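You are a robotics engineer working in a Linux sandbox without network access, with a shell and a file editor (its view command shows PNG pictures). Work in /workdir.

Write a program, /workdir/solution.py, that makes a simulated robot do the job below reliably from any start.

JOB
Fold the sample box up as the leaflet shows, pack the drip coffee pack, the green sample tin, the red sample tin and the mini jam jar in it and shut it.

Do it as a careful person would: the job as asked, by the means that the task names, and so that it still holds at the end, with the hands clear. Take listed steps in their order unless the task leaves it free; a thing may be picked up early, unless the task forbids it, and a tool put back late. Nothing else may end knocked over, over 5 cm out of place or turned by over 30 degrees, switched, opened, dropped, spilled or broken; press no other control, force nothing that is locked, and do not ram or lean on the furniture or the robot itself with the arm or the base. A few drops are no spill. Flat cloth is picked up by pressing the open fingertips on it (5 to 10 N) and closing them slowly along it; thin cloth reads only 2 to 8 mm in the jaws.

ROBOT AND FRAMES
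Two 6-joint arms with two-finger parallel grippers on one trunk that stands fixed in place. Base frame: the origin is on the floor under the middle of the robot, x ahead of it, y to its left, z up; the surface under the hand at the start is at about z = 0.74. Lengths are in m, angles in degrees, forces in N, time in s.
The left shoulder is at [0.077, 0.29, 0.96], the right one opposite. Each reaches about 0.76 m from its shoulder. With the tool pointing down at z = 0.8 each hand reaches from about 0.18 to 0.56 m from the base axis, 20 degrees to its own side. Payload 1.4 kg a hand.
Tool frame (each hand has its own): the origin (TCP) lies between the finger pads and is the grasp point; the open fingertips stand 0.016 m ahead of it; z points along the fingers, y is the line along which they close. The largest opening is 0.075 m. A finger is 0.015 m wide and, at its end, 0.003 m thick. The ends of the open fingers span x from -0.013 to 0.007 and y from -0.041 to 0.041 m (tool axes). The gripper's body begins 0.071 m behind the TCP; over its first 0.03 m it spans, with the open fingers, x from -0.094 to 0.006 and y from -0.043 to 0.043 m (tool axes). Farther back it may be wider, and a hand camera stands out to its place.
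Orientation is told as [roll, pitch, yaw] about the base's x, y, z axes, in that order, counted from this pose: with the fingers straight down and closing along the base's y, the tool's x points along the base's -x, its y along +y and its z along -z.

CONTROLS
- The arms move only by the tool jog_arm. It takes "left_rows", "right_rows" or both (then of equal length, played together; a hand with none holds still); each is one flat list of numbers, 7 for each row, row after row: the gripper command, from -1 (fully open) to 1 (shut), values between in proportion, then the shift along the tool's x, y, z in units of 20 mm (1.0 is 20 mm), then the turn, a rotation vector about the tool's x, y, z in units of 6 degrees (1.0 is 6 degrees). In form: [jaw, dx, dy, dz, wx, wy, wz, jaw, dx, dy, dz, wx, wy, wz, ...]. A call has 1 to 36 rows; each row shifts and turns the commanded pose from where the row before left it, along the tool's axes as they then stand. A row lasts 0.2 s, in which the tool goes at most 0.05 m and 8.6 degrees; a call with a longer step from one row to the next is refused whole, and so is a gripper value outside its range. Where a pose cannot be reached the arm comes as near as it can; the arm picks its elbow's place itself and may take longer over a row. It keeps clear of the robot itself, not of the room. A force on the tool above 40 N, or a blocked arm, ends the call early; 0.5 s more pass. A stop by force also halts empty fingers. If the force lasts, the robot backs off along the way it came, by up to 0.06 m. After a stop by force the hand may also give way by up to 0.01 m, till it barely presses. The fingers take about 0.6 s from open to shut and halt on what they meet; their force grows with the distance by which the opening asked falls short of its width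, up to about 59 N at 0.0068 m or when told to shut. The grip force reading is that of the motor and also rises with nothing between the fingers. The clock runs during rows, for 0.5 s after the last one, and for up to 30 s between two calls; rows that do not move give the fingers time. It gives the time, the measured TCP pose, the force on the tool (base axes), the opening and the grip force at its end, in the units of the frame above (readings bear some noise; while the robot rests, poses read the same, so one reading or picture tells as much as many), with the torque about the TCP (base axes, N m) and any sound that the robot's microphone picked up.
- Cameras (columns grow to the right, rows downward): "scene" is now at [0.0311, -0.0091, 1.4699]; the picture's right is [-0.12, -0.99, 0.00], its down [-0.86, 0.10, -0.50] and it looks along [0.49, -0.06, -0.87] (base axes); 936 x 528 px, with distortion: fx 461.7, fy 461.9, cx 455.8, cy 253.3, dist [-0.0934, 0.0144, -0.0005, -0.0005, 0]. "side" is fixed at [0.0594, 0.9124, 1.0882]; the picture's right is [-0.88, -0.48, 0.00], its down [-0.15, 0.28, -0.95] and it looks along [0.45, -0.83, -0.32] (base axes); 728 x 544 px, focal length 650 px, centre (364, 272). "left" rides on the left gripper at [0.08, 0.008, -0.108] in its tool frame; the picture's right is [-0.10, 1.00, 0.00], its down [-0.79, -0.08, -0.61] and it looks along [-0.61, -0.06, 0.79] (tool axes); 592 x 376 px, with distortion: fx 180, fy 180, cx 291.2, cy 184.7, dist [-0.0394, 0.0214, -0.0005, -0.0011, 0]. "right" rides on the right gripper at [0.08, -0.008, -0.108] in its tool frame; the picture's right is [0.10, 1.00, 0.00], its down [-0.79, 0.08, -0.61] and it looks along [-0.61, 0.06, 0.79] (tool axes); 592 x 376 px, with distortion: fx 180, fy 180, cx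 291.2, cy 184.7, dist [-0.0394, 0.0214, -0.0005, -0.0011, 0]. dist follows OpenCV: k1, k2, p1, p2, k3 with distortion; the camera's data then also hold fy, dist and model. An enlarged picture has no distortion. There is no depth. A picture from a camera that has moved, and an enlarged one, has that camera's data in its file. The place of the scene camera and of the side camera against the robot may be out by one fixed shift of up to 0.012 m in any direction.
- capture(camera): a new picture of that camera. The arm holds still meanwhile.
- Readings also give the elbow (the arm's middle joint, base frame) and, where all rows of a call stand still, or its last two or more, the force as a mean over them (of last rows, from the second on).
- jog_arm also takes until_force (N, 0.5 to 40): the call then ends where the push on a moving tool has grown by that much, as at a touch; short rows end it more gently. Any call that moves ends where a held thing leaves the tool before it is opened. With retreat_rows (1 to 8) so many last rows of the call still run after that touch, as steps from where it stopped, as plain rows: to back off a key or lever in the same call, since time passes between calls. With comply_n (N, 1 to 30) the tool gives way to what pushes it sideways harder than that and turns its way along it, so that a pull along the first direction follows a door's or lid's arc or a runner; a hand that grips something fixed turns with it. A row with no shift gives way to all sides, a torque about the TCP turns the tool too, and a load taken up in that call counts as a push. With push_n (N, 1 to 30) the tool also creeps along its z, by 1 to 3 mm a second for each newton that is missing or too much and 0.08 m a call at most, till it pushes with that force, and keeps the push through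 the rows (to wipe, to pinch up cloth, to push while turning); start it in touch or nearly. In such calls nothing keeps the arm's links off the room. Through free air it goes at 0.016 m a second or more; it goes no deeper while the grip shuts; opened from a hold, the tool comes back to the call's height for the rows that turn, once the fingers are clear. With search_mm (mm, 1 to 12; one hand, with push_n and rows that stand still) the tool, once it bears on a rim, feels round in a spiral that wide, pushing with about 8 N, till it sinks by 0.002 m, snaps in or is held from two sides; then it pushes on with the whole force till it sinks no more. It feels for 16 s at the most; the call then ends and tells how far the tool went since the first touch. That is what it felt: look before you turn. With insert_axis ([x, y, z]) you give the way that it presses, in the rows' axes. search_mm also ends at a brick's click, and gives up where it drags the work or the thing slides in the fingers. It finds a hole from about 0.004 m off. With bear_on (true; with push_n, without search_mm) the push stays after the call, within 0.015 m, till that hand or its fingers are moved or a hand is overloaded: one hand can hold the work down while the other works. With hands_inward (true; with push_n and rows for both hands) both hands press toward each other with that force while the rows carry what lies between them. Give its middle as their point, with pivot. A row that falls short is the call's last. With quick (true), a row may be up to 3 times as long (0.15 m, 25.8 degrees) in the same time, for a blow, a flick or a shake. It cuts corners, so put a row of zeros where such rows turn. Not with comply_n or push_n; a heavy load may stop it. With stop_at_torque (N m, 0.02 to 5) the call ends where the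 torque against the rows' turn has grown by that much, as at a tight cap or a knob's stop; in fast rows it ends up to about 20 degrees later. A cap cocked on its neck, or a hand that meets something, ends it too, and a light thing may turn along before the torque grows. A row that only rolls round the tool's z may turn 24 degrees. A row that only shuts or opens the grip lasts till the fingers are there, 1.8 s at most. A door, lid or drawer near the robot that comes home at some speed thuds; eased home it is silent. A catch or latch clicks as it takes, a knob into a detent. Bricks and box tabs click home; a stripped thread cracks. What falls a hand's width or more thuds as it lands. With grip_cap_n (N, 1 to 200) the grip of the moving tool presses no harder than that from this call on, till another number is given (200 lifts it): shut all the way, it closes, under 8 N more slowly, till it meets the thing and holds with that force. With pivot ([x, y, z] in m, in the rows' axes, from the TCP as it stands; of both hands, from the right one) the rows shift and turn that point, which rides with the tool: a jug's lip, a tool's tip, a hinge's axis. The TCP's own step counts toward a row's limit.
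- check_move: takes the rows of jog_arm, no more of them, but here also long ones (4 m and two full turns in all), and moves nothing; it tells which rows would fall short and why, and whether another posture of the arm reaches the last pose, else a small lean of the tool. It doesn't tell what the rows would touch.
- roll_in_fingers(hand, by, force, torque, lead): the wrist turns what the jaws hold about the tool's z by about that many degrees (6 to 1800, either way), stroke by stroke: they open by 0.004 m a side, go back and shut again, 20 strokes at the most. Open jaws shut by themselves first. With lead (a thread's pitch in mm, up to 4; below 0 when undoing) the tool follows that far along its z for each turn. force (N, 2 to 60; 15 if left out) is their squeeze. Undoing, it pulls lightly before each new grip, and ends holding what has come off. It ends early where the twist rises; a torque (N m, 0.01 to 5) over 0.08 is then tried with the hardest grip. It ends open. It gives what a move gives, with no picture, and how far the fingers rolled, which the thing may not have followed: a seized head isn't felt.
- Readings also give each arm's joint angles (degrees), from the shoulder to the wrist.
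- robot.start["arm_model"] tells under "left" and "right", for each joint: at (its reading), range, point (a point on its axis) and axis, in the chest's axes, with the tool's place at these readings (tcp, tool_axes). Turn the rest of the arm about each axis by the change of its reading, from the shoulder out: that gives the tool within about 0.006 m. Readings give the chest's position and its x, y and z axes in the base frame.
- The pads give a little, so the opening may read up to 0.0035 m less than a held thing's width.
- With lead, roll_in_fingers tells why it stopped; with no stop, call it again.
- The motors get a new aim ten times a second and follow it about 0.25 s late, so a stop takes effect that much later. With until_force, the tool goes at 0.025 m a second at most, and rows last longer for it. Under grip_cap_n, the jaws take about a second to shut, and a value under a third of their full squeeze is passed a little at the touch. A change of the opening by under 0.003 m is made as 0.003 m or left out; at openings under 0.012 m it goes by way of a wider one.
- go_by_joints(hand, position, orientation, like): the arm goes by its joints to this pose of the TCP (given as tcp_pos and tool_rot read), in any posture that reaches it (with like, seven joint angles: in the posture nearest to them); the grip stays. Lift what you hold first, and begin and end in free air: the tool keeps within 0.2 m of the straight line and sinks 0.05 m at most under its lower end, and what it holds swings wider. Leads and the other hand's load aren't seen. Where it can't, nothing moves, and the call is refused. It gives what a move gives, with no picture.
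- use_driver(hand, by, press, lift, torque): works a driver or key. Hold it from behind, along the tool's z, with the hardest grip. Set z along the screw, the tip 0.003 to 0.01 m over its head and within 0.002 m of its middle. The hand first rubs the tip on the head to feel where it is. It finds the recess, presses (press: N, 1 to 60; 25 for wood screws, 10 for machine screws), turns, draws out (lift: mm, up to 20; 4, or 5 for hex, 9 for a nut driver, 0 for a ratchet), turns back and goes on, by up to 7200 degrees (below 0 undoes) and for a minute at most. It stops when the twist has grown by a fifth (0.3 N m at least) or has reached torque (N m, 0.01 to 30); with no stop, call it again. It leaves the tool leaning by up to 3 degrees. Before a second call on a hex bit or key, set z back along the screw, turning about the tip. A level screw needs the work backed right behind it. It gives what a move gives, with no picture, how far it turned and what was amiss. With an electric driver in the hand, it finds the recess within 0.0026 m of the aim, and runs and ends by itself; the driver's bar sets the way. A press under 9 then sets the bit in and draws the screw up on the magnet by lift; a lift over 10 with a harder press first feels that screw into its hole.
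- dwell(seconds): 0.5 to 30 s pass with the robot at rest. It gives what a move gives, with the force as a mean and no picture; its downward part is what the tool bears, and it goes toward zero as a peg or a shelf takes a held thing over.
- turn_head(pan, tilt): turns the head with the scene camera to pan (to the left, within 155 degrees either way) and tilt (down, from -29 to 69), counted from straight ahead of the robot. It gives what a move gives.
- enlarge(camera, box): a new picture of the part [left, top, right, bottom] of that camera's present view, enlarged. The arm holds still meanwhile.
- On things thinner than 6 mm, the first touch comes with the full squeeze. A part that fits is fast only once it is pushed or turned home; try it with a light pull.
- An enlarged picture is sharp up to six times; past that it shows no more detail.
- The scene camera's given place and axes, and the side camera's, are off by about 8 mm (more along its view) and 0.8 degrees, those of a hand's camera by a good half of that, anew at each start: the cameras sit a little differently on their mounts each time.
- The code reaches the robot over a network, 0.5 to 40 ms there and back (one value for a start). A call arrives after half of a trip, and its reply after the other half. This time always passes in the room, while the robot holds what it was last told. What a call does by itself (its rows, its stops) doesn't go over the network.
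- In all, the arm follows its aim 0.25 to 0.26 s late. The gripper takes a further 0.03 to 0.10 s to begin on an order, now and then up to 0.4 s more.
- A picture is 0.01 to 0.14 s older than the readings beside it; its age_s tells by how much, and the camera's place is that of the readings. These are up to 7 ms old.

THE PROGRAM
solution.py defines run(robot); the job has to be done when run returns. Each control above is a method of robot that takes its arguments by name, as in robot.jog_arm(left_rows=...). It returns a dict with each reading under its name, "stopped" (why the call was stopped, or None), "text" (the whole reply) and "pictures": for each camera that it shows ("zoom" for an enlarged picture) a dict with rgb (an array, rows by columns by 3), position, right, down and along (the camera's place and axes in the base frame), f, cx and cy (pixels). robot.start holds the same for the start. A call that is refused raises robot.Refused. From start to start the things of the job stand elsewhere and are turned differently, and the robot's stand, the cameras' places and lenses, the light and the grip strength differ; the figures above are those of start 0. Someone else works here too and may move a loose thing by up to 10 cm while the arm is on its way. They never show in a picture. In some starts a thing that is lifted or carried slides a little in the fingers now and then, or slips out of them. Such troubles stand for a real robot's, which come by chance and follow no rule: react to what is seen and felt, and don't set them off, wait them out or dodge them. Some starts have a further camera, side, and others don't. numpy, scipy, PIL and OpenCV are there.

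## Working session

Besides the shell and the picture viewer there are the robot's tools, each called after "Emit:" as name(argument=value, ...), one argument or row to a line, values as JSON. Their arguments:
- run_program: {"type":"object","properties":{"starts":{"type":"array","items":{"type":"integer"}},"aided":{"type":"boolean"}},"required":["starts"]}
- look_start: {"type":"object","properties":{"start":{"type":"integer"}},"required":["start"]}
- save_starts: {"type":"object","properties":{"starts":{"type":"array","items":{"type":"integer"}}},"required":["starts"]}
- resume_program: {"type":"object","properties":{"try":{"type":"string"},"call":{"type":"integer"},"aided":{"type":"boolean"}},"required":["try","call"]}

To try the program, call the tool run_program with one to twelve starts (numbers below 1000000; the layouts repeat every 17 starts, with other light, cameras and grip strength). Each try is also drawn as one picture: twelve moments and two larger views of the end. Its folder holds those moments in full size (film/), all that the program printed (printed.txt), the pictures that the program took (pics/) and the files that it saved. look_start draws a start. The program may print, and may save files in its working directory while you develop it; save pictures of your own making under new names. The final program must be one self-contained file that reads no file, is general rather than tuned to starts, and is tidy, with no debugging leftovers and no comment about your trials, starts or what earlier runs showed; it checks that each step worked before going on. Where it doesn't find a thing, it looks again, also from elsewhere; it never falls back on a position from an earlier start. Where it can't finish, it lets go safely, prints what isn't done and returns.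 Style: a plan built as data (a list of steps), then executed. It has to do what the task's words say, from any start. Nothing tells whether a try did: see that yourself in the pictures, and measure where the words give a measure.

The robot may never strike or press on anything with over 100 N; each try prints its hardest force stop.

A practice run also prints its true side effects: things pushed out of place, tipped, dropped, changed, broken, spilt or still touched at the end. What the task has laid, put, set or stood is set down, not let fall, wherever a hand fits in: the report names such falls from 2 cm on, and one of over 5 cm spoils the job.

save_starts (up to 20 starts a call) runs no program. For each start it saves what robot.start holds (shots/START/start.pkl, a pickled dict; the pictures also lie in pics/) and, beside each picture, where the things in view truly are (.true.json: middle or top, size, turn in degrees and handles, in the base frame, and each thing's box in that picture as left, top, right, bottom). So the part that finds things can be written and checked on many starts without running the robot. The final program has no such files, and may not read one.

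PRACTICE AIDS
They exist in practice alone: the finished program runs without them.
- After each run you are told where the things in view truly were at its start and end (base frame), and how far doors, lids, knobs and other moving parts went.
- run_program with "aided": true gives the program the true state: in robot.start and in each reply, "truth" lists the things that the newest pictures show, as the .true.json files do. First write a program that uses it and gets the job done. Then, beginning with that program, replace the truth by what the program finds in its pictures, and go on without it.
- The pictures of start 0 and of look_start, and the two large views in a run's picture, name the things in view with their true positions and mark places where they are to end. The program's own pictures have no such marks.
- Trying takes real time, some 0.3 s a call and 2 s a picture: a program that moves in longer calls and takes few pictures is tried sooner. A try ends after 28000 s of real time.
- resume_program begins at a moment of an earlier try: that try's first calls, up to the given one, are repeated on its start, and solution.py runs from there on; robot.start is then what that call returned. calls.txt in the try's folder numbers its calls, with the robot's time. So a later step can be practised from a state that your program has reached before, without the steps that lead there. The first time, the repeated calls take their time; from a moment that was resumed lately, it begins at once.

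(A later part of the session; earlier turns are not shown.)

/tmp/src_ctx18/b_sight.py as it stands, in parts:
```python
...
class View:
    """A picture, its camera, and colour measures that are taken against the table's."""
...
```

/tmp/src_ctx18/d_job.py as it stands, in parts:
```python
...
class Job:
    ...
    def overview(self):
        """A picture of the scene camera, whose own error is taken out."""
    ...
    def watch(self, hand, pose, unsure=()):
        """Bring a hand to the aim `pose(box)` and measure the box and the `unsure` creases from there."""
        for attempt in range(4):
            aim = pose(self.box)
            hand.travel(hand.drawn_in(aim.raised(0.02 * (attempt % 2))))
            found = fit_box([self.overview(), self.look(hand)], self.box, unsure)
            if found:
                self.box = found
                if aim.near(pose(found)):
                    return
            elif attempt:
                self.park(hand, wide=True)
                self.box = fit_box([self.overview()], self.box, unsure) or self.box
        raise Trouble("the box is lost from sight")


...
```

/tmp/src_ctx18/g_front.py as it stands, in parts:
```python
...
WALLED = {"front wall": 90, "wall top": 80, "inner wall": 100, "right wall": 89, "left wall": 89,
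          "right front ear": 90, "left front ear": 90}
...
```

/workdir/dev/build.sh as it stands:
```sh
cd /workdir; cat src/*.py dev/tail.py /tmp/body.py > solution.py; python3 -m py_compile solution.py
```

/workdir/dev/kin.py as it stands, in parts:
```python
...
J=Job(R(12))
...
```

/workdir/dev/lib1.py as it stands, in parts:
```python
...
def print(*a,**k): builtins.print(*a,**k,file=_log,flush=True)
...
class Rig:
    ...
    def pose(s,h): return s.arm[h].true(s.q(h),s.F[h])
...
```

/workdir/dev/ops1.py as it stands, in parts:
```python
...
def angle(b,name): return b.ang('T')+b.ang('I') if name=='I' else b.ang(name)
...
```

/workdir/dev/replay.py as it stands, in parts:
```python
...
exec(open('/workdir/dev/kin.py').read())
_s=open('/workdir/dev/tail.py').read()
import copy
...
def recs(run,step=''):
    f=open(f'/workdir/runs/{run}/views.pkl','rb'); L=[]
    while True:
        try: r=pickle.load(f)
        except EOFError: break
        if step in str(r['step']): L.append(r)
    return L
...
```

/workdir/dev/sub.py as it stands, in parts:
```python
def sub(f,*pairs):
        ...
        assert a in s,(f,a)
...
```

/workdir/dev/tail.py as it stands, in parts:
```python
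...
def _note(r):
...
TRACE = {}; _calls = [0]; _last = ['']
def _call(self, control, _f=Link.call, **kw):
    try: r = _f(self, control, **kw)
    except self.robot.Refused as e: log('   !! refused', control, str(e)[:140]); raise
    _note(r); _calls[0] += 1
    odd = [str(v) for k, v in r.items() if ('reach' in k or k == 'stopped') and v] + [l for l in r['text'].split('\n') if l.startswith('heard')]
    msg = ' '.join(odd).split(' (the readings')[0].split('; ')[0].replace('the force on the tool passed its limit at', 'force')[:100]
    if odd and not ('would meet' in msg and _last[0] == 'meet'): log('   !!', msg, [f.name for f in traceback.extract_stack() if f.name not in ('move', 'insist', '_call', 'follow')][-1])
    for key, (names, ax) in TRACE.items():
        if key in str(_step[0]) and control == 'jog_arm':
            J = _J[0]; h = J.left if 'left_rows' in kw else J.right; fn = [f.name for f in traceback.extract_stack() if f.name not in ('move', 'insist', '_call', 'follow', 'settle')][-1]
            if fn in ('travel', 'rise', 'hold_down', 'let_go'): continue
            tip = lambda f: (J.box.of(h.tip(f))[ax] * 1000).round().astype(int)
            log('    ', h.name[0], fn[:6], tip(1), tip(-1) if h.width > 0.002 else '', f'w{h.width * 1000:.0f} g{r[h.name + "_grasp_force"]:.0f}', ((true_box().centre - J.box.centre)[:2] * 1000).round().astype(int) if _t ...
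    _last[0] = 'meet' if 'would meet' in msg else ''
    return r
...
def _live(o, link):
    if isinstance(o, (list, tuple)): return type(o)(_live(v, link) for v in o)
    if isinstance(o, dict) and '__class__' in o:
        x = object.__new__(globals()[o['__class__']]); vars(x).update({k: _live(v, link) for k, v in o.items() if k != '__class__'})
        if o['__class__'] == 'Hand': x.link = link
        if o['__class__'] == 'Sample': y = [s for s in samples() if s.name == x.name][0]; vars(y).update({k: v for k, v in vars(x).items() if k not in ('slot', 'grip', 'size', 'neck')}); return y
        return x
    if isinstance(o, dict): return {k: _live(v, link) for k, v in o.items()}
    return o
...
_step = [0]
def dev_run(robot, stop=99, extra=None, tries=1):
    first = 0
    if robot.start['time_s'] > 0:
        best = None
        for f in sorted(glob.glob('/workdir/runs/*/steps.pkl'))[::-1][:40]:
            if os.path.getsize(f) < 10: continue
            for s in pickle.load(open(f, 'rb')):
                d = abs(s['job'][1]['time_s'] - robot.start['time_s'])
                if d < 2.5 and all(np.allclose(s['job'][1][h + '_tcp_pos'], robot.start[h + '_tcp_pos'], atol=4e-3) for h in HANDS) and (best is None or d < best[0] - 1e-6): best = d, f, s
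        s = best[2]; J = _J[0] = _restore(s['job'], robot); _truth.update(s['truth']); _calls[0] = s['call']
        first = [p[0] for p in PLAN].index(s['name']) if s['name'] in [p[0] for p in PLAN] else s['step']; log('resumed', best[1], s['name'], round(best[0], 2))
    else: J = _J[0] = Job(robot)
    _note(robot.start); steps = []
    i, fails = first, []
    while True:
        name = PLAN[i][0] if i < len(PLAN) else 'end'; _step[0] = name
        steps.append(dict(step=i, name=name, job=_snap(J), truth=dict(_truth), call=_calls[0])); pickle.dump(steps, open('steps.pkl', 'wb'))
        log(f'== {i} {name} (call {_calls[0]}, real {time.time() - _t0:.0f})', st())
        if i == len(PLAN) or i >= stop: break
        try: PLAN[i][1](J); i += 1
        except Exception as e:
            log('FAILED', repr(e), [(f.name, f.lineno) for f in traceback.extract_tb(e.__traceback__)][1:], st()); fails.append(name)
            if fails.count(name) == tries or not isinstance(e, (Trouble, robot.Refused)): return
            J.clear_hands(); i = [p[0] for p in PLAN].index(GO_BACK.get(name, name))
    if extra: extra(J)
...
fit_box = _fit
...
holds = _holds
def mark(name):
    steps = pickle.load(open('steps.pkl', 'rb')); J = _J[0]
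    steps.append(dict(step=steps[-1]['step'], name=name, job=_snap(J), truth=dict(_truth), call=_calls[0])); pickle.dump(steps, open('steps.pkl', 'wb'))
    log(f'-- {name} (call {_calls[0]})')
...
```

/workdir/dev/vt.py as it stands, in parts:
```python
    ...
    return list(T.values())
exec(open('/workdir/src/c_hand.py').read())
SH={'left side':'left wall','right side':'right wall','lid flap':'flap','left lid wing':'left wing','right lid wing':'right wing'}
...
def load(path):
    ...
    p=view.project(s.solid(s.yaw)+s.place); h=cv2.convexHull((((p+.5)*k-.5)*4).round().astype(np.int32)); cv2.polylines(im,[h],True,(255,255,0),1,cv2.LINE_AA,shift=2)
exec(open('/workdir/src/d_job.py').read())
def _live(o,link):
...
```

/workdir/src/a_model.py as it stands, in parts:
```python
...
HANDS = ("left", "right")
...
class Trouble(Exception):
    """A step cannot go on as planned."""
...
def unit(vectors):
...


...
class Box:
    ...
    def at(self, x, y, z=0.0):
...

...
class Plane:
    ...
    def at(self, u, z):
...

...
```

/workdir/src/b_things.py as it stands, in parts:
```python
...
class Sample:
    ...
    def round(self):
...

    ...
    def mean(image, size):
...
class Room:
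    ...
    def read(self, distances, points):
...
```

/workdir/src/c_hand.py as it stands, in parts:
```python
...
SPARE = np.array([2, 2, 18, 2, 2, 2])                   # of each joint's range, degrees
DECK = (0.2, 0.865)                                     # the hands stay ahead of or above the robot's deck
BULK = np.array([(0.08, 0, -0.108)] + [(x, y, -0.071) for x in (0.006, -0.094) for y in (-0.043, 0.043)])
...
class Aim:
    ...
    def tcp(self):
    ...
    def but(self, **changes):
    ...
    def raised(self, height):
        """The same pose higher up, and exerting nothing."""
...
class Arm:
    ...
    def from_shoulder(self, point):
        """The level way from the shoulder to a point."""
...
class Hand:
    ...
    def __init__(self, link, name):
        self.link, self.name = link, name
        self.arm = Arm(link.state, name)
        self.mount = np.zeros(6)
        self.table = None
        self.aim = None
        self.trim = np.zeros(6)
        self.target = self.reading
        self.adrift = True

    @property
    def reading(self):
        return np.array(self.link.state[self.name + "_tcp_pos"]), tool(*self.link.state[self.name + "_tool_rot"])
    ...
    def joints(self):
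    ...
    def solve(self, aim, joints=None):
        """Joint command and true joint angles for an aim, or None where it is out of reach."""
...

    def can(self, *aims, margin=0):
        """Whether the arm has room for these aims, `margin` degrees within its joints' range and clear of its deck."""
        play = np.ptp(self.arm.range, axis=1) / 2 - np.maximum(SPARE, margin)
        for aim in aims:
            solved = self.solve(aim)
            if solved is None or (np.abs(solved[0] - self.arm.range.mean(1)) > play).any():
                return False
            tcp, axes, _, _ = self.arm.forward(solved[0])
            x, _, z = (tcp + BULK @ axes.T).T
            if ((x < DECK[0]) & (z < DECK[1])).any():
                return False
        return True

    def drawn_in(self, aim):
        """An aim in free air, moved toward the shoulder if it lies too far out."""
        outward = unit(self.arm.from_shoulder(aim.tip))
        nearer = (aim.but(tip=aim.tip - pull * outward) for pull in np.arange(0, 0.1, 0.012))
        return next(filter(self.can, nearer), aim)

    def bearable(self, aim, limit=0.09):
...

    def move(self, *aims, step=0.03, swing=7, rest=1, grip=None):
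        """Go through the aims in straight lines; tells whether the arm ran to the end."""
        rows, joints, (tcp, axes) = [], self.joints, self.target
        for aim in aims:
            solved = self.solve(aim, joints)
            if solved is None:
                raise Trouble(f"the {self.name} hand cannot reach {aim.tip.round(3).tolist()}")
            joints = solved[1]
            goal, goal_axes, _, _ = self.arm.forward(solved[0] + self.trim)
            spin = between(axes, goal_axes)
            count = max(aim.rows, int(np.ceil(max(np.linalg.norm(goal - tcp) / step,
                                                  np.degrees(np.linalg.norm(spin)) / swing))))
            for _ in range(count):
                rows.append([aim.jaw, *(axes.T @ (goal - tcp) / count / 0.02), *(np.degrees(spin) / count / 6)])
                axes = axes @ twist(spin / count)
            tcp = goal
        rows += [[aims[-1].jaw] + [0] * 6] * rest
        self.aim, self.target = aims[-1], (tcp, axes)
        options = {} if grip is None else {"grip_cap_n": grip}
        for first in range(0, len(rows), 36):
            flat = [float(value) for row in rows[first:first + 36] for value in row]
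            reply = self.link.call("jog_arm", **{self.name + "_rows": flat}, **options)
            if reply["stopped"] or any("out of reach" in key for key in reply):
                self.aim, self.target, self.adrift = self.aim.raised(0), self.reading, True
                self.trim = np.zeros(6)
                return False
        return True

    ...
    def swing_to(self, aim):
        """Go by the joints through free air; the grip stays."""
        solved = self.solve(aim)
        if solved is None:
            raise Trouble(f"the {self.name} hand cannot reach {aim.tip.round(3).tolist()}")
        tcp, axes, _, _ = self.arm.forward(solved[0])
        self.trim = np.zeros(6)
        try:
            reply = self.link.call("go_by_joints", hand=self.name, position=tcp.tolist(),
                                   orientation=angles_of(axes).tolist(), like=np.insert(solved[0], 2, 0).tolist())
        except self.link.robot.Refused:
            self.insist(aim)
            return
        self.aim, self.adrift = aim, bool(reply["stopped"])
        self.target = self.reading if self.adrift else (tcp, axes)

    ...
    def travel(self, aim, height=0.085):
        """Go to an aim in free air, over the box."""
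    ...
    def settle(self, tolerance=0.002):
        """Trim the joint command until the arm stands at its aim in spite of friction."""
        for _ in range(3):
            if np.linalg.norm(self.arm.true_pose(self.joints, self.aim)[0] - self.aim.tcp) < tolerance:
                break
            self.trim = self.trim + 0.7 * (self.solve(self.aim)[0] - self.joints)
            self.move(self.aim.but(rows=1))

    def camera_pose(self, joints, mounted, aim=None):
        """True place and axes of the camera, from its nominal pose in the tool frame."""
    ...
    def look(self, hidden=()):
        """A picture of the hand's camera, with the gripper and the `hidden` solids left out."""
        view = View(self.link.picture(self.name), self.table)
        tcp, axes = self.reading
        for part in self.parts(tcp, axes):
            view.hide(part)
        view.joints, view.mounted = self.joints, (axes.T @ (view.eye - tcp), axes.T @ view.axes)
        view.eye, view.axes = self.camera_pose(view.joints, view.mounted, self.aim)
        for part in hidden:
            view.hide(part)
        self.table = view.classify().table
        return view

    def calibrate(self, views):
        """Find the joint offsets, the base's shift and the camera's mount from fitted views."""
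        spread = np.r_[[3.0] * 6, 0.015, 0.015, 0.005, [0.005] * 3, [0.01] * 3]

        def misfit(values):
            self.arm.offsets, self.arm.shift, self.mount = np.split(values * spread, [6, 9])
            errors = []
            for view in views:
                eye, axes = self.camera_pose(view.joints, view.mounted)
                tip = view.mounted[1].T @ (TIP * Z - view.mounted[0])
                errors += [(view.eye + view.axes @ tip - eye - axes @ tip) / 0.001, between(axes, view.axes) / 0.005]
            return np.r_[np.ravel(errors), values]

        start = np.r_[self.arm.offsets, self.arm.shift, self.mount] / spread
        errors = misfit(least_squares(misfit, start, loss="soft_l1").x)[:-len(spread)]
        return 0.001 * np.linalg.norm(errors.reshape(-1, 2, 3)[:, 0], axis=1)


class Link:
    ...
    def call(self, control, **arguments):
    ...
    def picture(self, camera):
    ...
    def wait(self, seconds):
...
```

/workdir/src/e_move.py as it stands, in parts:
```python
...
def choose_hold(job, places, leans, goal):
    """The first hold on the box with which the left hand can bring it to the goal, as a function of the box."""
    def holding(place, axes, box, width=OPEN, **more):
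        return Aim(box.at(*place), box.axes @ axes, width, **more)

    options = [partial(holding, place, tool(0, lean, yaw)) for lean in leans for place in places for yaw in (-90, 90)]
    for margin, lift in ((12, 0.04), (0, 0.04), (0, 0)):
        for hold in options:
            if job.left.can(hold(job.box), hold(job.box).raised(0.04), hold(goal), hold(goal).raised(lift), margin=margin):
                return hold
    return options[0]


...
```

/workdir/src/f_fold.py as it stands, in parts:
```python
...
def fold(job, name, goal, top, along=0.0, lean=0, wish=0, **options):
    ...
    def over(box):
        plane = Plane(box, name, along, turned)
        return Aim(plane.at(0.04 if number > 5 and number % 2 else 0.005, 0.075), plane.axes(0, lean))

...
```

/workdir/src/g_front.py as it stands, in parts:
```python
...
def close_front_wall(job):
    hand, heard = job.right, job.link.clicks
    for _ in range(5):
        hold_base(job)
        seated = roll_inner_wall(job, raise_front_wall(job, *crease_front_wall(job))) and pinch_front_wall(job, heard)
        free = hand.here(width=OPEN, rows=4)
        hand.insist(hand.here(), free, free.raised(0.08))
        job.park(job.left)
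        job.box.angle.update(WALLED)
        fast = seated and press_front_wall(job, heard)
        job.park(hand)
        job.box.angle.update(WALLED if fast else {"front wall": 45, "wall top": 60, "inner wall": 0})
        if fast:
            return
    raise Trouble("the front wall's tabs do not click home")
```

```bash
cd /workdir; python3 - <<'P'
exec(open('/workdir/dev/sub.py').read())
sub('src/c_hand.py','''    def can(self, *aims, margin=0):
        """Whether the arm has room for these aims, `margin` degrees within its joints' range and clear of its deck."""
        play = np.ptp(self.arm.range, axis=1) / 2 - np.maximum(SPARE, margin)
        for aim in aims:
            solved = self.solve(aim)
            if solved is None or (np.abs(solved[0] - self.arm.range.mean(1)) > play).any():
                return False
''','''    def can(self, *aims, elbow=0):
        """Whether the arm has room for these aims: within its joints' range, bent by `elbow`, and clear of its deck."""
        play = np.ptp(self.arm.range, axis=1) / 2 - SPARE
        for aim in aims:
            solved = self.solve(aim)
            if solved is None or solved[0][2] < elbow or (np.abs(solved[0] - self.arm.range.mean(1)) > play).any():
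                return False
''','''    def drawn_in(self, aim):
        """An aim in free air, moved toward the shoulder if it lies too far out."""
        outward = unit(self.arm.from_shoulder(aim.tip))
        nearer = (aim.but(tip=aim.tip - pull * outward) for pull in np.arange(0, 0.1, 0.012))
        return next(filter(self.can, nearer), aim)
''','''    def drawn_in(self, aim, elbow=0):
        """An aim in free air, moved toward the shoulder if it lies too far out."""
        outward = unit(self.arm.from_shoulder(aim.tip))
        nearer = [aim.but(tip=aim.tip - pull * outward) for pull in np.arange(0, 0.1, 0.006)]
        return next((near for least in (elbow, 0) for near in nearer if self.can(near, elbow=least)), aim)
''','''DECK = (0.2''','''BENT = 50                                               # with a straighter elbow the arm lags its readings
DECK = (0.2''','''        self.adrift = True

''','''        self.adrift = True
        self.steady_at = 0

''','''    def move(self, *aims, step''','''    def drive(self, control, **arguments):
        """Call a control that moves this arm, and note when the arm will have caught up."""
        elbow = self.joints[2]
        reply = self.link.call(control, **arguments)
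        if min(elbow, self.joints[2]) < BENT - 4:
            self.steady_at = reply["time_s"] + 3.5
        return reply

    def steady(self):
        lack = self.steady_at - self.link.state["time_s"]
        if lack > 0.5:
            self.link.wait(lack)

    def move(self, *aims, step''','''reply = self.link.call("jog_arm",''','''reply = self.drive("jog_arm",''',
'''            reply = self.link.call("go_by_joints", hand=self.name, position=tcp.tolist(),
                                   orientation''','''            reply = self.drive("go_by_joints", hand=self.name, position=tcp.tolist(),
                               orientation''',
'''            self.move(self.aim.but(rows=1))
''','''            self.move(self.aim.but(rows=1))
        self.steady()
''','''        view = View(self.link.picture(self.name), self.table)
''','''        self.steady()
        view = View(self.link.picture(self.name), self.table)
''','''spread = np.r_[[3.0] * 6, 0.015, 0.015, 0.005, [0.005] * 3, [0.01] * 3]''','''spread = np.r_[1, 0.2, 0.2, 4, 1.5, 2.5, 0.025, 0.01, 0.004, [0.004] * 3, [0.006] * 3]''')
sub('src/e_move.py','''for lean in leans for place in places for yaw in (-90, 90)]
    for margin, lift in ((12, 0.04), (0, 0.04), (0, 0)):
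        for hold in options:
            if job.left.can(hold(job.box), hold(job.box).raised(0.04), hold(goal), hold(goal).raised(lift), margin=margin):
''','''for place in places for lean in leans for yaw in (-90, 90)]
    for elbow, lift in ((BENT, 0.04), (0, 0.04), (0, 0)):
        for hold in options:
            start, end = hold(job.box), hold(goal)
            if job.left.can(start, end, elbow=elbow) and job.left.can(start.raised(0.04), end.raised(lift)):
''')
sub('src/d_job.py','''        """Bring a hand to the aim `pose(box)` and measure the box and the `unsure` creases from there."""
        for attempt in range(4):
            aim = pose(self.box)
            hand.travel(hand.drawn_in(aim.raised(0.02 * (attempt % 2))))
''','''        """Bring a hand to the aim `pose(box)` and measure the box and the `unsure` creases from there.

        If the hand's picture keeps disagreeing, the scene camera's has to do."""
        for attempt in range(4):
            aim = pose(self.box)
            hand.travel(hand.drawn_in(aim.raised(0.02 * (attempt % 2)), BENT))
''','''                self.box = fit_box([self.overview()], self.box, unsure) or self.box
        raise Trouble("the box is lost from sight")
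''','''                found = fit_box([self.overview()], self.box, unsure)
                self.box = found or self.box
        if not found:
            raise Trouble("the box is lost from sight")
        hand.travel(hand.drawn_in(pose(found), BENT))
''')
sub('src/f_fold.py','plane.at(0.04 if number > 5 and number % 2 else 0.005, 0.075)','plane.at(-0.025 if number > 5 and number % 2 else 0.005, 0.075)')
sub('src/g_front.py','''        job.box.angle.update(WALLED)
        fast =''','''        sprung = {**job.box.angle, "front wall": 45, "wall top": 60, "inner wall": 0}
        job.box.angle.update(WALLED)
        fast =''','''WALLED if fast else {"front wall": 45, "wall top": 60, "inner wall": 0})''','''WALLED if fast else sprung)''')
sub('dev/tail.py',"if o['__class__'] == 'Hand': x.link = link","if o['__class__'] == 'Hand': x.link = link; vars(x).setdefault('steady_at', 0)",
"('move', 'insist', '_call', 'follow')]","('move', 'insist', '_call', 'follow', 'drive')]","('move', 'insist', '_call', 'follow', 'settle')]","('move', 'insist', '_call', 'follow', 'settle', 'drive')]",
"def mark(name):","""def recal(J, run):
    from types import SimpleNamespace
    d = [d for d in pickle.load(open('/workdir/dev/calviews.pkl', 'rb')) if d['run'] == run][0]
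    for h in J.hands: h.calibrate([SimpleNamespace(**v) for v in d['views'] if v['hand'] == h.name and 'calib' in v['step'] and v['share'] > 0.7])
def mark(name):""","def dev_run(robot, stop=99, extra=None, tries=1):","def dev_run(robot, stop=99, extra=None, tries=1, before=None):","    _note(robot.start); steps = []\n","    _note(robot.start); steps = []\n    if before: before(J)\n")
P
cat > /tmp/j3.py <<'P'
exec(open('/workdir/dev/replay.py').read())
import glob,collections
T=collections.defaultdict(list)
for f in sorted(glob.glob('/workdir/runs/157_*')):
    m=collections.defaultdict(list)
    for r in recs(f.split('/')[-1]):
        if r.get('camera') in HANDS: m[r['step'],r['camera']].append(r['job'][1][r['camera']+'_joint angles'][3])
    for k,v in m.items(): T[k].append(round(min(v)))
for k,v in T.items():
    if min(v)<52: print(k,sorted(v))
P
python3 /tmp/j3.py
```

```text
('clear the work place', 'right') [39, 40, 40, 41, 41, 42, 42, 46, 47, 48, 56, 104]
('fold the right wall up', 'left') [28, 34, 44, 50, 54, 55, 57, 58, 59, 60, 65, 68]
('fold the front ears in', 'right') [20, 32, 32, 39, 41, 42, 44, 46, 46, 47, 50, 52]
('set the box for packing', 'left') [48, 48, 49, 50, 51, 52, 53, 53, 54, 57, 96]
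('fold the right wing up', 'left') [44, 48, 48, 48, 49, 50, 54, 67, 68, 69, 82]
('fold the left wing up', 'left') [48, 50, 53, 57, 96, 121, 123, 123, 125, 126]
('pack the coffee pack', 'right') [27, 42, 43, 44, 46, 48, 49, 49, 50, 63]
('pack the green tin', 'right') [40, 43, 55, 56, 56, 58, 60, 60, 66, 66]
('pack the red tin', 'right') [42, 46, 48, 49, 50, 54, 58, 61, 61, 62]
('pack the jam jar', 'right') [33, 40, 46, 47, 49, 50, 51, 54, 59, 67]
('pack the coffee pack', 'left') [47]
```

```bash
cd /workdir; cat > /tmp/body.py <<'P'
def run(robot):
    TRACE['close the front']=('L R LFe RFe F T I',[0,1,2])
    dev_run(robot, stop=13, before=lambda J: recal(J,'157_start74'))
P
sh dev/build.sh
```

```text
(no output)
```

Emit:
resume_program(
  try="157_start74",
  call=494,
  aided=true,
)

```text
start 74: the program ran to its end; ended at 1458 s after 816 calls; force stops 0; side effects: none; picture: runs/159_start74/film.png
truly, at the start (base frame, m): sample box middle [0.422, 0.237, 0.741], turned 14.0 degrees; drip coffee pack middle [0.328, -0.214, 0.754], turned -99.0 degrees; sample box inside top [0.422, 0.238, 0.743], turned 14.0 degrees; sample tin middle [0.421, -0.146, 0.754], turned 11.0 degrees; sample tin middle [0.265, -0.031, 0.754], turned 13.0 degrees; mini jam jar middle [0.555, 0.018, 0.757], turned 12.0 degrees; sample box left side middle [0.314, 0.21, 0.741], turned to 0.0 degrees (shut 90.0, open 0.0); sample box left front ear middle [0.339, 0.108, 0.741], turned to -0.0 degrees (shut 90.0, open 0.0); sample box front wall middle [0.447, 0.135, 0.741], turned to -0.0 degrees (shut 90.0, open 0.0); sample box left back ear middle [0.29, 0.311, 0.741], turned to 0.0 degrees (shut 90.0, open 0.0); sample box wall top middle [0.453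, 0.108, 0.741], turned to -0.0 degrees (shut 90.0, open 0.0); sample box inner wall middle [0.46, 0.081, 0.741], turned to -0.0 degrees (shut 90.0, open 0.0); sample box back wall middle [0.398, 0.338, 0.741], turned to -0.0 degrees (shut 90.0, open 0.0); sample box right side middle [0.531, 0.263, 0.741], turned to 0.0 degrees (shut 90.0, open 0.0); sample box right front ear middle [0.555, 0.161, 0.741], turned to -0.0 degrees (shut 90.0, open 0.0); sample box left lid wing middle [0.275, 0.414, 0.741], turned to 0.0 degrees (shut 90.0, open 0.0)
truly, at the end (base frame, m): sample box middle [0.419, 0.157, 0.742], turned -1.0 degrees; drip coffee pack middle [0.371, -0.268, 0.754], turned -180.0 degrees; sample box inside top [0.419, 0.159, 0.743], turned -1.0 degrees; sample tin middle [0.552, -0.256, 0.755], turned 11.0 degrees; sample tin middle [0.471, -0.257, 0.755], turned 13.0 degrees; mini jam jar middle [0.508, -0.33, 0.757], turned 10.0 degrees; sample box left lid wing middle [0.322, 0.365, 0.742], turned to 0.1 degrees (shut 90.0, open 0.0); sample box lid flap middle [0.425, 0.455, 0.742], turned to 0.0 degrees (shut 90.0, open 0.0); sample box lid middle [0.423, 0.36, 0.741], turned to 0.0 degrees (shut 90.0, open 0.0); sample box inner wall middle [0.418, 0.057, 0.813], turned to 1.1 degrees (shut 90.0, open 0.0); sample box wall top middle [0.417, 0.05, 0.786], turned to 49.4 degrees (shut 90.0, open 0.0); sample box left back ear middle [0.348, 0.233, 0.776], turned to 92.5 degrees (shut 90.0, open 0.0); sample box left front ear middle [0.347, 0.08, 0.777], turned to 85.5 degrees (shut 90.0, open 0.0); sample box back wall middle [0.421, 0.261, 0.741], turned to -0.0 degrees (shut 90.0, open 0.0); sample box front wall middle [0.418, 0.063, 0.762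], turned to 54.2 degrees (shut 90.0, open 0.0); sample box right lid wing middle [0.524, 0.362, 0.742], turned to 0.0 degrees (shut 90.0, open 0.0)
truly, parts that move: sample box left side turns from 90 (shut) to 0 (open) degrees: 0 at the start, 0 to 135.4 on the way, 63.7 at the end; sample box left front ear turns from 90 (shut) to 0 (open) degrees: -0 at the start, -10.6 to 143.6 on the way, 85.5 at the end; sample box front wall turns from 90 (shut) to 0 (open) degrees: -0 at the start, -1 to 95 on the way, 54.2 at the end; sample box left back ear turns from 90 (shut) to 0 (open) degrees: 0 at the start, -2.1 to 160 on the way, 92.5 at the end; sample box wall top turns from 90 (shut) to 0 (open) degrees: -0 at the start, -0.1 to 88.2 on the way, 49.4 at the end; sample box inner wall turns from 90 (shut) to 0 (open) degrees: -0 at the start, -1.5 to 13.9 on the way, 1.1 at the end; sample box back wall turns from 90 (shut) to 0 (open) degrees: -0 at the start, -0.2 to 0.3 on the way, -0 at the end; sample box right side turns from 90 (shut) to 0 (open) degrees: 0 at the start, 0 to 126.5 on the way, 74.3 at the end
```

```bash
cd /workdir; f=runs/$(ls runs | tail -1)/log.txt; wc -l $f; grep -v '  r [a-z_]* \[' $f | cut -c1-150 | head -30; grep ' r \(raise\|roll\)' $f | awk 'NR<8 || NR%4==0' | head -24 | cut -c1-150
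```

```text
735 runs/159_start74/log.txt
653 resumed /workdir/runs/157_start74/steps.pkl close the front wall 0.1
653 cal left 7 [ 0.3 -0.1  0.   3.7  0.6  0.9] [-9.8 -2.6 -0.6] [ 1.   1.6 -4.7] [-0.5  0.2 -0. ] [1.2 0.9 0.3 0.6 3.1 0.9 1.4]
653 cal right 7 [-0.9 -0.2 -0.   4.9 -1.4 -0.2] [-6.  -2.3  1.3] [2.9 2.9 0.5] [-0.1 -0.1 -0. ] [1.2 1.2 1.4 1.1 1.7 0.6 0.7]
653 == 12 close the front wall (call 494, real 456) [0.428 0.150 y0 t0 L=62 R=73 LFe=69 RFe=76 LBe=93 RBe=95 T=15]
656   fit [-1.7 -1.3] 0 err [-26.9  -5.5] -0.5 RFe=92/76 (0.1s)
663   fit [ 0.6 -3.9] 0 err [-27.4  -4.4] -0.4 F=3/0 T=10/15 RFe=92/76 (0.8s)
681   fit [-2.1  1.5] -0 err [-28.5  -2.9] -0.6 F=34/31 T=17/17 RFe=92/76 (0.9s)
704   fit FAILED [0.428 0.145 y0 t0 L=60 R=72 LFe=70 RFe=76 LBe=93 RBe=95 F=24 T=49]
708   fit FAILED [0.428 0.145 y0 t0 L=60 R=72 LFe=70 RFe=76 LBe=93 RBe=95 F=24 T=49]
712   fit [-0.9 -0.4] -0 err [-29.5  -3.4] -0.9 F=39/24 T=27/49 RFe=93/76 (0.5s)
715   fit [ 0.8 -0.2] 0 err [-28.7  -3.5] -0.6 F=29/24 T=43/49 RFe=93/76 (0.9s)
856   fit [1.2 2.5] -0 err [-22.5  -3.1] 0.2 F=47/54 T=59/49 RFe=92/76 LFe=73/86 (0.1s)
862   fit [-4.   2.5] 0 err [-26.5  -0.5] 0.3 F=53/54 T=52/49 RFe=92/76 LFe=73/86 (0.7s)
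1003   fit [-2.5  0.8] -0 err [-24.   -2.7] 0.1 F=47/54 RFe=91/76 LFe=73/86 (0.1s)
1010   fit [-3.4  1.1] 0 err [-27.4  -1.6] 0.2 F=54/54 T=49/49 RFe=92/76 LFe=74/86 (0.7s)
1152   fit [-1.2  1. ] -0 err [-22.6  -3.6] -0.2 F=47/54 T=59/49 RFe=91/76 LFe=74/86 (0.1s)
1155   fit [-6.3 -1.7] -0 err [-28.8  -5.3] -0.3 T=58/49 RFe=91/76 LFe=75/86 (0.1s)
1156      l steer_ [110  -1  32] [70 -1 32] w40 g0 [29  5] 0 L=64 R=74 LFe=86 RFe=76 F=54 T=49 I=1
1160      l steer_ [87  1 29] [85  1 29] w2 g22 [27  6] 0 L=63 R=89 LFe=85 RFe=87 F=52 T=49 I=1
1161      l steer_ [111   1  31] [109   1  31] w2 g22 [50  3] 1 L=63 R=89 LFe=85 RFe=87 F=52 T=49 I=1
1163      l steer_ [131   2  63] [91  1 63] w40 g0 [50  3] 0 L=63 R=75 LFe=85 RFe=76 F=52 T=49 I=1
1164   fit [-1.1 -0.9] -0 err [-27.  -4.] 0.2 T=57/49 RFe=90/76 LFe=77/85 (0.1s)
1169   fit [2.2 0.8] -0 err [-24.8  -3.1] 0.2 RFe=90/76 LFe=77/85 (0.1s)
1175   fit [-1.9  0.5] 0 err [-26.7  -2.7] 0.3 F=52/52 T=52/49 RFe=90/76 LFe=77/85 (0.8s)
1315   fit [-6.   3.6] -0 err [-24.7  -2.1] -0.2 F=48/54 RFe=89/76 LFe=78/86 (0.1s)
1321   fit [-3.   0.6] 0 err [-27.6  -1.5] -0.1 F=54/54 T=50/49 RFe=90/76 LFe=78/86 (0.8s)
1458 FAILED Trouble("the front wall's tabs do not click home") [('close_front_wall', 1783)] [0.419 0.157 y-1 t0 L=64 R=74 LFe=86 RFe=77 LBe=92 RBe=95 
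718      r raise_ [ -20 -152   67] [ -20 -183   20] w57 g0 [29  4] 0 L=60 R=72 LFe=70 RFe=76 F=24 T=49 I=1
720      r raise_ [-20 -74  70] [ -20 -105   22] w56 g0 [29  4] 0 L=60 R=70 LFe=89 RFe=82 F=68 T=66 I=3
720      r raise_ [-20 -74  69] [ -18 -104   22] w57 g1 [29  4] 0 L=60 R=70 LFe=90 RFe=83 F=69 T=66 I=3
721      r raise_ [-20 -69  72] [-19 -99  24] w56 g0 [29  4] 0 L=61 R=70 LFe=91 RFe=85 F=71 T=66 I=3
722      r raise_ [-21 -57  79] [-20 -87  30] w57 g0 [29  4] 0 L=61 R=70 LFe=95 RFe=90 F=75 T=64 I=3
722      r raise_ [-22 -57  78] [-20 -87  29] w57 g1 [29  4] 0 L=61 R=70 LFe=95 RFe=90 F=75 T=64 I=3
723      r raise_ [-21 -55  79] [-20 -85  31] w57 g1 [29  4] 0 L=61 R=70 LFe=96 RFe=92 F=77 T=62 I=3
724      r raise_ [-22 -53  79] [-20 -84  31] w57 g1 [29  4] 0 L=61 R=70 LFe=99 RFe=95 F=81 T=58 I=3
728      r roll_i [-22 -37  71] [-21 -79  33] w57 g2 [29  4] 0 L=65 R=74 LFe=120 RFe=112 F=89 T=63 I=5
732      r roll_i [-23 -31  62] [-23 -74  35] w52 g2 [29  4] 0 L=72 R=79 LFe=135 RFe=124 F=95 T=65 I=8
735      r roll_i [-23 -30  61] [-22 -75  35] w52 g2 [29  4] 0 L=73 R=80 LFe=137 RFe=125 F=95 T=67 I=8
739      r roll_i [-23 -30  61] [-22 -75  35] w52 g2 [29  4] 0 L=74 R=81 LFe=138 RFe=126 F=95 T=68 I=8
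743      r roll_i [-23 -30  60] [-22 -75  36] w52 g2 [29  4] 0 L=75 R=81 LFe=139 RFe=126 F=94 T=70 I=8
747      r roll_i [-24 -30  59] [-23 -75  35] w52 g1 [29  4] 0 L=76 R=82 LFe=141 RFe=127 F=94 T=71 I=8
750      r roll_i [-23 -30  59] [-22 -76  35] w52 g1 [29  4] 0 L=76 R=82 LFe=142 RFe=128 F=94 T=72 I=8
754      r roll_i [-23 -30  58] [-22 -76  35] w52 g1 [29  4] 0 L=77 R=83 LFe=143 RFe=128 F=94 T=73 I=8
758      r roll_i [-23 -30  58] [-22 -76  35] w52 g1 [29  5] 0 L=78 R=83 LFe=144 RFe=128 F=93 T=74 I=8
762      r roll_i [-25 -33  63] [-24 -77  36] w52 g0 [29  5] 0 L=73 R=81 LFe=131 RFe=118 F=93 T=69 I=5
766      r roll_i [-24 -31  62] [-23 -75  35] w52 g2 [29  5] 0 L=74 R=81 LFe=132 RFe=118 F=93 T=68 I=6
769      r roll_i [-24 -29  61] [-24 -74  35] w52 g2 [29  5] 0 L=75 R=82 LFe=135 RFe=119 F=93 T=69 I=8
773      r roll_i [-24 -30  61] [-23 -75  35] w52 g2 [29  5] 0 L=76 R=83 LFe=136 RFe=119 F=93 T=70 I=8
777      r roll_i [-24 -30  59] [-24 -76  35] w52 g2 [29  5] 0 L=77 R=83 LFe=138 RFe=120 F=93 T=72 I=8
780      r roll_i [-25 -29  59] [-24 -75  35] w52 g1 [29  5] 0 L=78 R=84 LFe=139 RFe=120 F=93 T=73 I=8
784      r roll_i [-24 -29  59] [-23 -76  35] w52 g1 [29  5] 0 L=79 R=84 LFe=139 RFe=120 F=92 T=74 I=8
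```

```bash
cd /workdir; wc -l src/*.py; cat dev/build.sh; cat dev/tail.py; ls runs | tail -20
```

```text
  243 src/a_model.py
  249 src/b_sight.py
  132 src/b_things.py
  364 src/c_hand.py
  137 src/d_job.py
  292 src/e_move.py
  165 src/f_fold.py
  201 src/g_front.py
  225 src/h_lid.py
   50 src/z_plan.py
 2058 total
cd /workdir; cat src/*.py dev/tail.py /tmp/body.py > solution.py; python3 -m py_compile solution.py


# ============ dev harness ============
import pickle, glob, time, traceback, os, copy
np.set_printoptions(precision=1, suppress=True, linewidth=220)
_log = open('log.txt', 'w'); _views = []; _truth = {}; _J = [None]; _t0 = time.time()
SH = {'left side': 'left wall', 'right side': 'right wall', 'lid flap': 'flap', 'left lid wing': 'left wing', 'right lid wing': 'right wing'}
AB = {'left wall': 'L', 'right wall': 'R', 'left front ear': 'LFe', 'right front ear': 'RFe', 'left back ear': 'LBe', 'right back ear': 'RBe', 'front wall': 'F', 'wall top': 'T', 'inner wall': 'I', 'back wall': 'B', 'lid': 'Lid', 'flap': 'Fl', 'left wing': 'LW', 'right wing': 'RW'}
def log(*a): print(f"{_J[0].link.state['time_s']:.0f}" if _J[0] else '', *a, file=_log, flush=True)
def _note(r):
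    for t in r.get('truth', []):
        n = t['name'].replace('sample box ', ''); n = SH.get(n, n)
        if n == 'sample tin':
            old = [k for k in _truth if k.startswith('tin')]
            n = min(old, key=lambda k: np.linalg.norm(np.subtract(_truth[k]['centre'], t['centre']))) if old else 'tin0'
            if old and len(old) < 2 and np.linalg.norm(np.subtract(_truth[n]['centre'], t['centre'])) > 0.04: n = 'tin1'
        _truth[n] = t
def true_box():
    if 'sample box' not in _truth: return None
    t = _truth['sample box']; b = Box(t['centre'], t['yaw'])
    for k in NAMES[1:]: b.angle[k] = _truth.get(k, {}).get('now', 0.)
    return b
def st(*names):
    b = true_box()
    if b is None: return ''
    return f"[{b.centre[0]:.3f} {b.centre[1]:.3f} y{b.yaw:.0f} t{_truth['sample box']['tilt']} " + ' '.join(f'{v}={b.angle[k]:.0f}' for k, v in AB.items() if v in names or k in names or (not names and abs(b.angle[k]) > 1.5)) + ']'
TRACE = {}; _calls = [0]; _last = ['']
def _call(self, control, _f=Link.call, **kw):
    try: r = _f(self, control, **kw)
    except self.robot.Refused as e: log('   !! refused', control, str(e)[:140]); raise
    _note(r); _calls[0] += 1
    odd = [str(v) for k, v in r.items() if ('reach' in k or k == 'stopped') and v] + [l for l in r['text'].split('\n') if l.startswith('heard')]
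    msg = ' '.join(odd).split(' (the readings')[0].split('; ')[0].replace('the force on the tool passed its limit at', 'force')[:100]
    if odd and not ('would meet' in msg and _last[0] == 'meet'): log('   !!', msg, [f.name for f in traceback.extract_stack() if f.name not in ('move', 'insist', '_call', 'follow', 'drive')][-1])
    for key, (names, ax) in TRACE.items():
        if key in str(_step[0]) and control == 'jog_arm':
            J = _J[0]; h = J.left if 'left_rows' in kw else J.right; fn = [f.name for f in traceback.extract_stack() if f.name not in ('move', 'insist', '_call', 'follow', 'settle', 'drive')][-1]
            if fn in ('travel', 'rise', 'hold_down', 'let_go'): continue
            tip = lambda f: (J.box.of(h.tip(f))[ax] * 1000).round().astype(int)
            log('    ', h.name[0], fn[:6], tip(1), tip(-1) if h.width > 0.002 else '', f'w{h.width * 1000:.0f} g{r[h.name + "_grasp_force"]:.0f}', ((true_box().centre - J.box.centre)[:2] * 1000).round().astype(int) if _truth else '', st(*names.split()).split(' t')[-1][:-1])
    _last[0] = 'meet' if 'would meet' in msg else ''
    return r
Link.call = _call
def _picture(self, camera):
    r = self.robot.capture(camera=camera); _note(r); p = r['pictures'][camera]; _calls[0] += 1; J = _J[0]
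    rec = dict(camera=camera, pic={**p, 'rgb': cv2.imencode('.jpg', np.asarray(p['rgb'], np.uint8), [1, 97, cv2.IMWRITE_JPEG_SAMPLING_FACTOR, cv2.IMWRITE_JPEG_SAMPLING_FACTOR_444])[1]}, truth=dict(_truth), fresh=[t['name'] for t in r.get('truth', [])], job=_snap(J, 'room'), step=_step[0])
    with open('views.pkl', 'ab') as f: pickle.dump(rec, f)
    return p
Link.picture = _picture
def _plain(o):
    if isinstance(o, (list, tuple)): return type(o)(_plain(v) for v in o)
    if isinstance(o, dict): return {k: _plain(v) for k, v in o.items()}
    if type(o).__name__ in ('Hand', 'Arm', 'Box', 'Aim', 'Sample', 'Room'): return {'__class__': type(o).__name__, **{k: _plain(v) for k, v in vars(o).items() if k not in ('link', 'tint')}}
    return copy.deepcopy(o)
def _live(o, link):
    if isinstance(o, (list, tuple)): return type(o)(_live(v, link) for v in o)
    if isinstance(o, dict) and '__class__' in o:
        x = object.__new__(globals()[o['__class__']]); vars(x).update({k: _live(v, link) for k, v in o.items() if k != '__class__'})
        if o['__class__'] == 'Hand': x.link = link; vars(x).setdefault('steady_at', 0)
        if o['__class__'] == 'Sample': y = [s for s in samples() if s.name == x.name][0]; vars(y).update({k: v for k, v in vars(x).items() if k not in ('slot', 'grip', 'size', 'neck')}); return y
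        return x
    if isinstance(o, dict): return {k: _live(v, link) for k, v in o.items()}
    return o
def _snap(J, *skip):
    d = _plain({k: v for k, v in vars(J).items() if k not in ('link', 'hands') + skip})
    return d, {k: v for k, v in J.link.state.items() if k not in ('pictures', 'truth')}
def _restore(snap, robot):
    J = object.__new__(Job); J.link = Link(robot); J.link.state = {**snap[1], **robot.start}
    vars(J).update(_live(snap[0], J.link)); J.hands = [J.left, J.right]; return J
_step = [0]
def dev_run(robot, stop=99, extra=None, tries=1, before=None):
    first = 0
    if robot.start['time_s'] > 0:
        best = None
        for f in sorted(glob.glob('/workdir/runs/*/steps.pkl'))[::-1][:40]:
            if os.path.getsize(f) < 10: continue
            for s in pickle.load(open(f, 'rb')):
                d = abs(s['job'][1]['time_s'] - robot.start['time_s'])
                if d < 2.5 and all(np.allclose(s['job'][1][h + '_tcp_pos'], robot.start[h + '_tcp_pos'], atol=4e-3) for h in HANDS) and (best is None or d < best[0] - 1e-6): best = d, f, s
        s = best[2]; J = _J[0] = _restore(s['job'], robot); _truth.update(s['truth']); _calls[0] = s['call']
        first = [p[0] for p in PLAN].index(s['name']) if s['name'] in [p[0] for p in PLAN] else s['step']; log('resumed', best[1], s['name'], round(best[0], 2))
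    else: J = _J[0] = Job(robot)
    _note(robot.start); steps = []
    if before: before(J)
    i, fails = first, []
    while True:
        name = PLAN[i][0] if i < len(PLAN) else 'end'; _step[0] = name
        steps.append(dict(step=i, name=name, job=_snap(J), truth=dict(_truth), call=_calls[0])); pickle.dump(steps, open('steps.pkl', 'wb'))
        log(f'== {i} {name} (call {_calls[0]}, real {time.time() - _t0:.0f})', st())
        if i == len(PLAN) or i >= stop: break
        try: PLAN[i][1](J); i += 1
        except Exception as e:
            log('FAILED', repr(e), [(f.name, f.lineno) for f in traceback.extract_tb(e.__traceback__)][1:], st()); fails.append(name)
            if fails.count(name) == tries or not isinstance(e, (Trouble, robot.Refused)): return
            J.clear_hands(); i = [p[0] for p in PLAN].index(GO_BACK.get(name, name))
    if extra: extra(J)
def _cal(self, views, _f=Hand.calibrate):
    e = _f(self, views)
    if len(views) > 6 or e.max() > 0.004: log('cal', self.name, len(views), self.arm.offsets, self.arm.shift * 1000, self.mount[:3] * 1000, np.degrees(self.mount[3:]), e * 1000)
    return e
Hand.calibrate = _cal
def _fit(view, box, unsure, _f=fit_box):
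    with open('views.pkl', 'ab') as f: pickle.dump(dict(fit=len(view), box=_plain(box), unsure=unsure, truth=dict(_truth), step=_step[0]), f)
    t = time.process_time(); b = _f(view, box, unsure); T = true_box()
    if b is None: log('  fit FAILED', st()); return b
    s = f'  fit {(b.centre - box.centre)[:2] * 1000} {b.yaw - box.yaw:.0f}'
    if T: s += f' err {(b.centre - T.centre)[:2] * 1000} {b.yaw - T.yaw:.1f} ' + ' '.join(f'{AB[k]}={b.angle[k]:.0f}/{T.angle[k]:.0f}' for k in NAMES[1:] if k in unsure or abs(b.angle[k] - T.angle[k]) > 6)
    else: s += ' ' + ' '.join(f'{AB[k]}={b.angle[k]:.0f}' for k in unsure)
    log(s, f'({time.process_time() - t:.1f}s)'); return b
fit_box = _fit
def true_sample(s):
    c = [t for k, t in _truth.items() if s.name.split()[-1] in k and 'centre' in t]
    return min(c, key=lambda t: np.linalg.norm(t['centre'][:2] - s.place[:2])) if c else None
def _fs(view, s, reach, twirl=9, _f=fit_sample):
    p = s.place; c = _f(view, s, reach, twirl); t = true_sample(s)
    if c < 0.9 or (t and np.linalg.norm(s.place[:2] - t['centre'][:2]) > 0.02) or (t and t['tilt']) or not t: log(f'  {s.name} {c:.2f} {s.place[:2] * 1000} moved {(s.place - p)[:2] * 1000}', f"err {(s.place[:2] - t['centre'][:2]) * 1000} z{t['centre'][2]} t{t['tilt']}" if t else '')
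    return c
fit_sample = _fs
def _holds(hand, s, _f=holds):
    ok = _f(hand, s)
    if not ok: log('  not held', hand.width)
    return ok
holds = _holds
def recal(J, run):
    from types import SimpleNamespace
    d = [d for d in pickle.load(open('/workdir/dev/calviews.pkl', 'rb')) if d['run'] == run][0]
    for h in J.hands: h.calibrate([SimpleNamespace(**v) for v in d['views'] if v['hand'] == h.name and 'calib' in v['step'] and v['share'] > 0.7])
def mark(name):
    steps = pickle.load(open('steps.pkl', 'rb')); J = _J[0]
    steps.append(dict(step=steps[-1]['step'], name=name, job=_snap(J), truth=dict(_truth), call=_calls[0])); pickle.dump(steps, open('steps.pkl', 'wb'))
    log(f'-- {name} (call {_calls[0]})')
def marked(f):
    def g(*a, **k): mark(f.__name__); return f(*a, **k)
    return g
151_start87
152_start87
153_start87
154_start87
155_start87
156_start87
157_start104
157_start63
157_start64
157_start65
157_start66
157_start67
157_start68
157_start69
157_start71
157_start72
157_start73
157_start74
158_start74
159_start74
```

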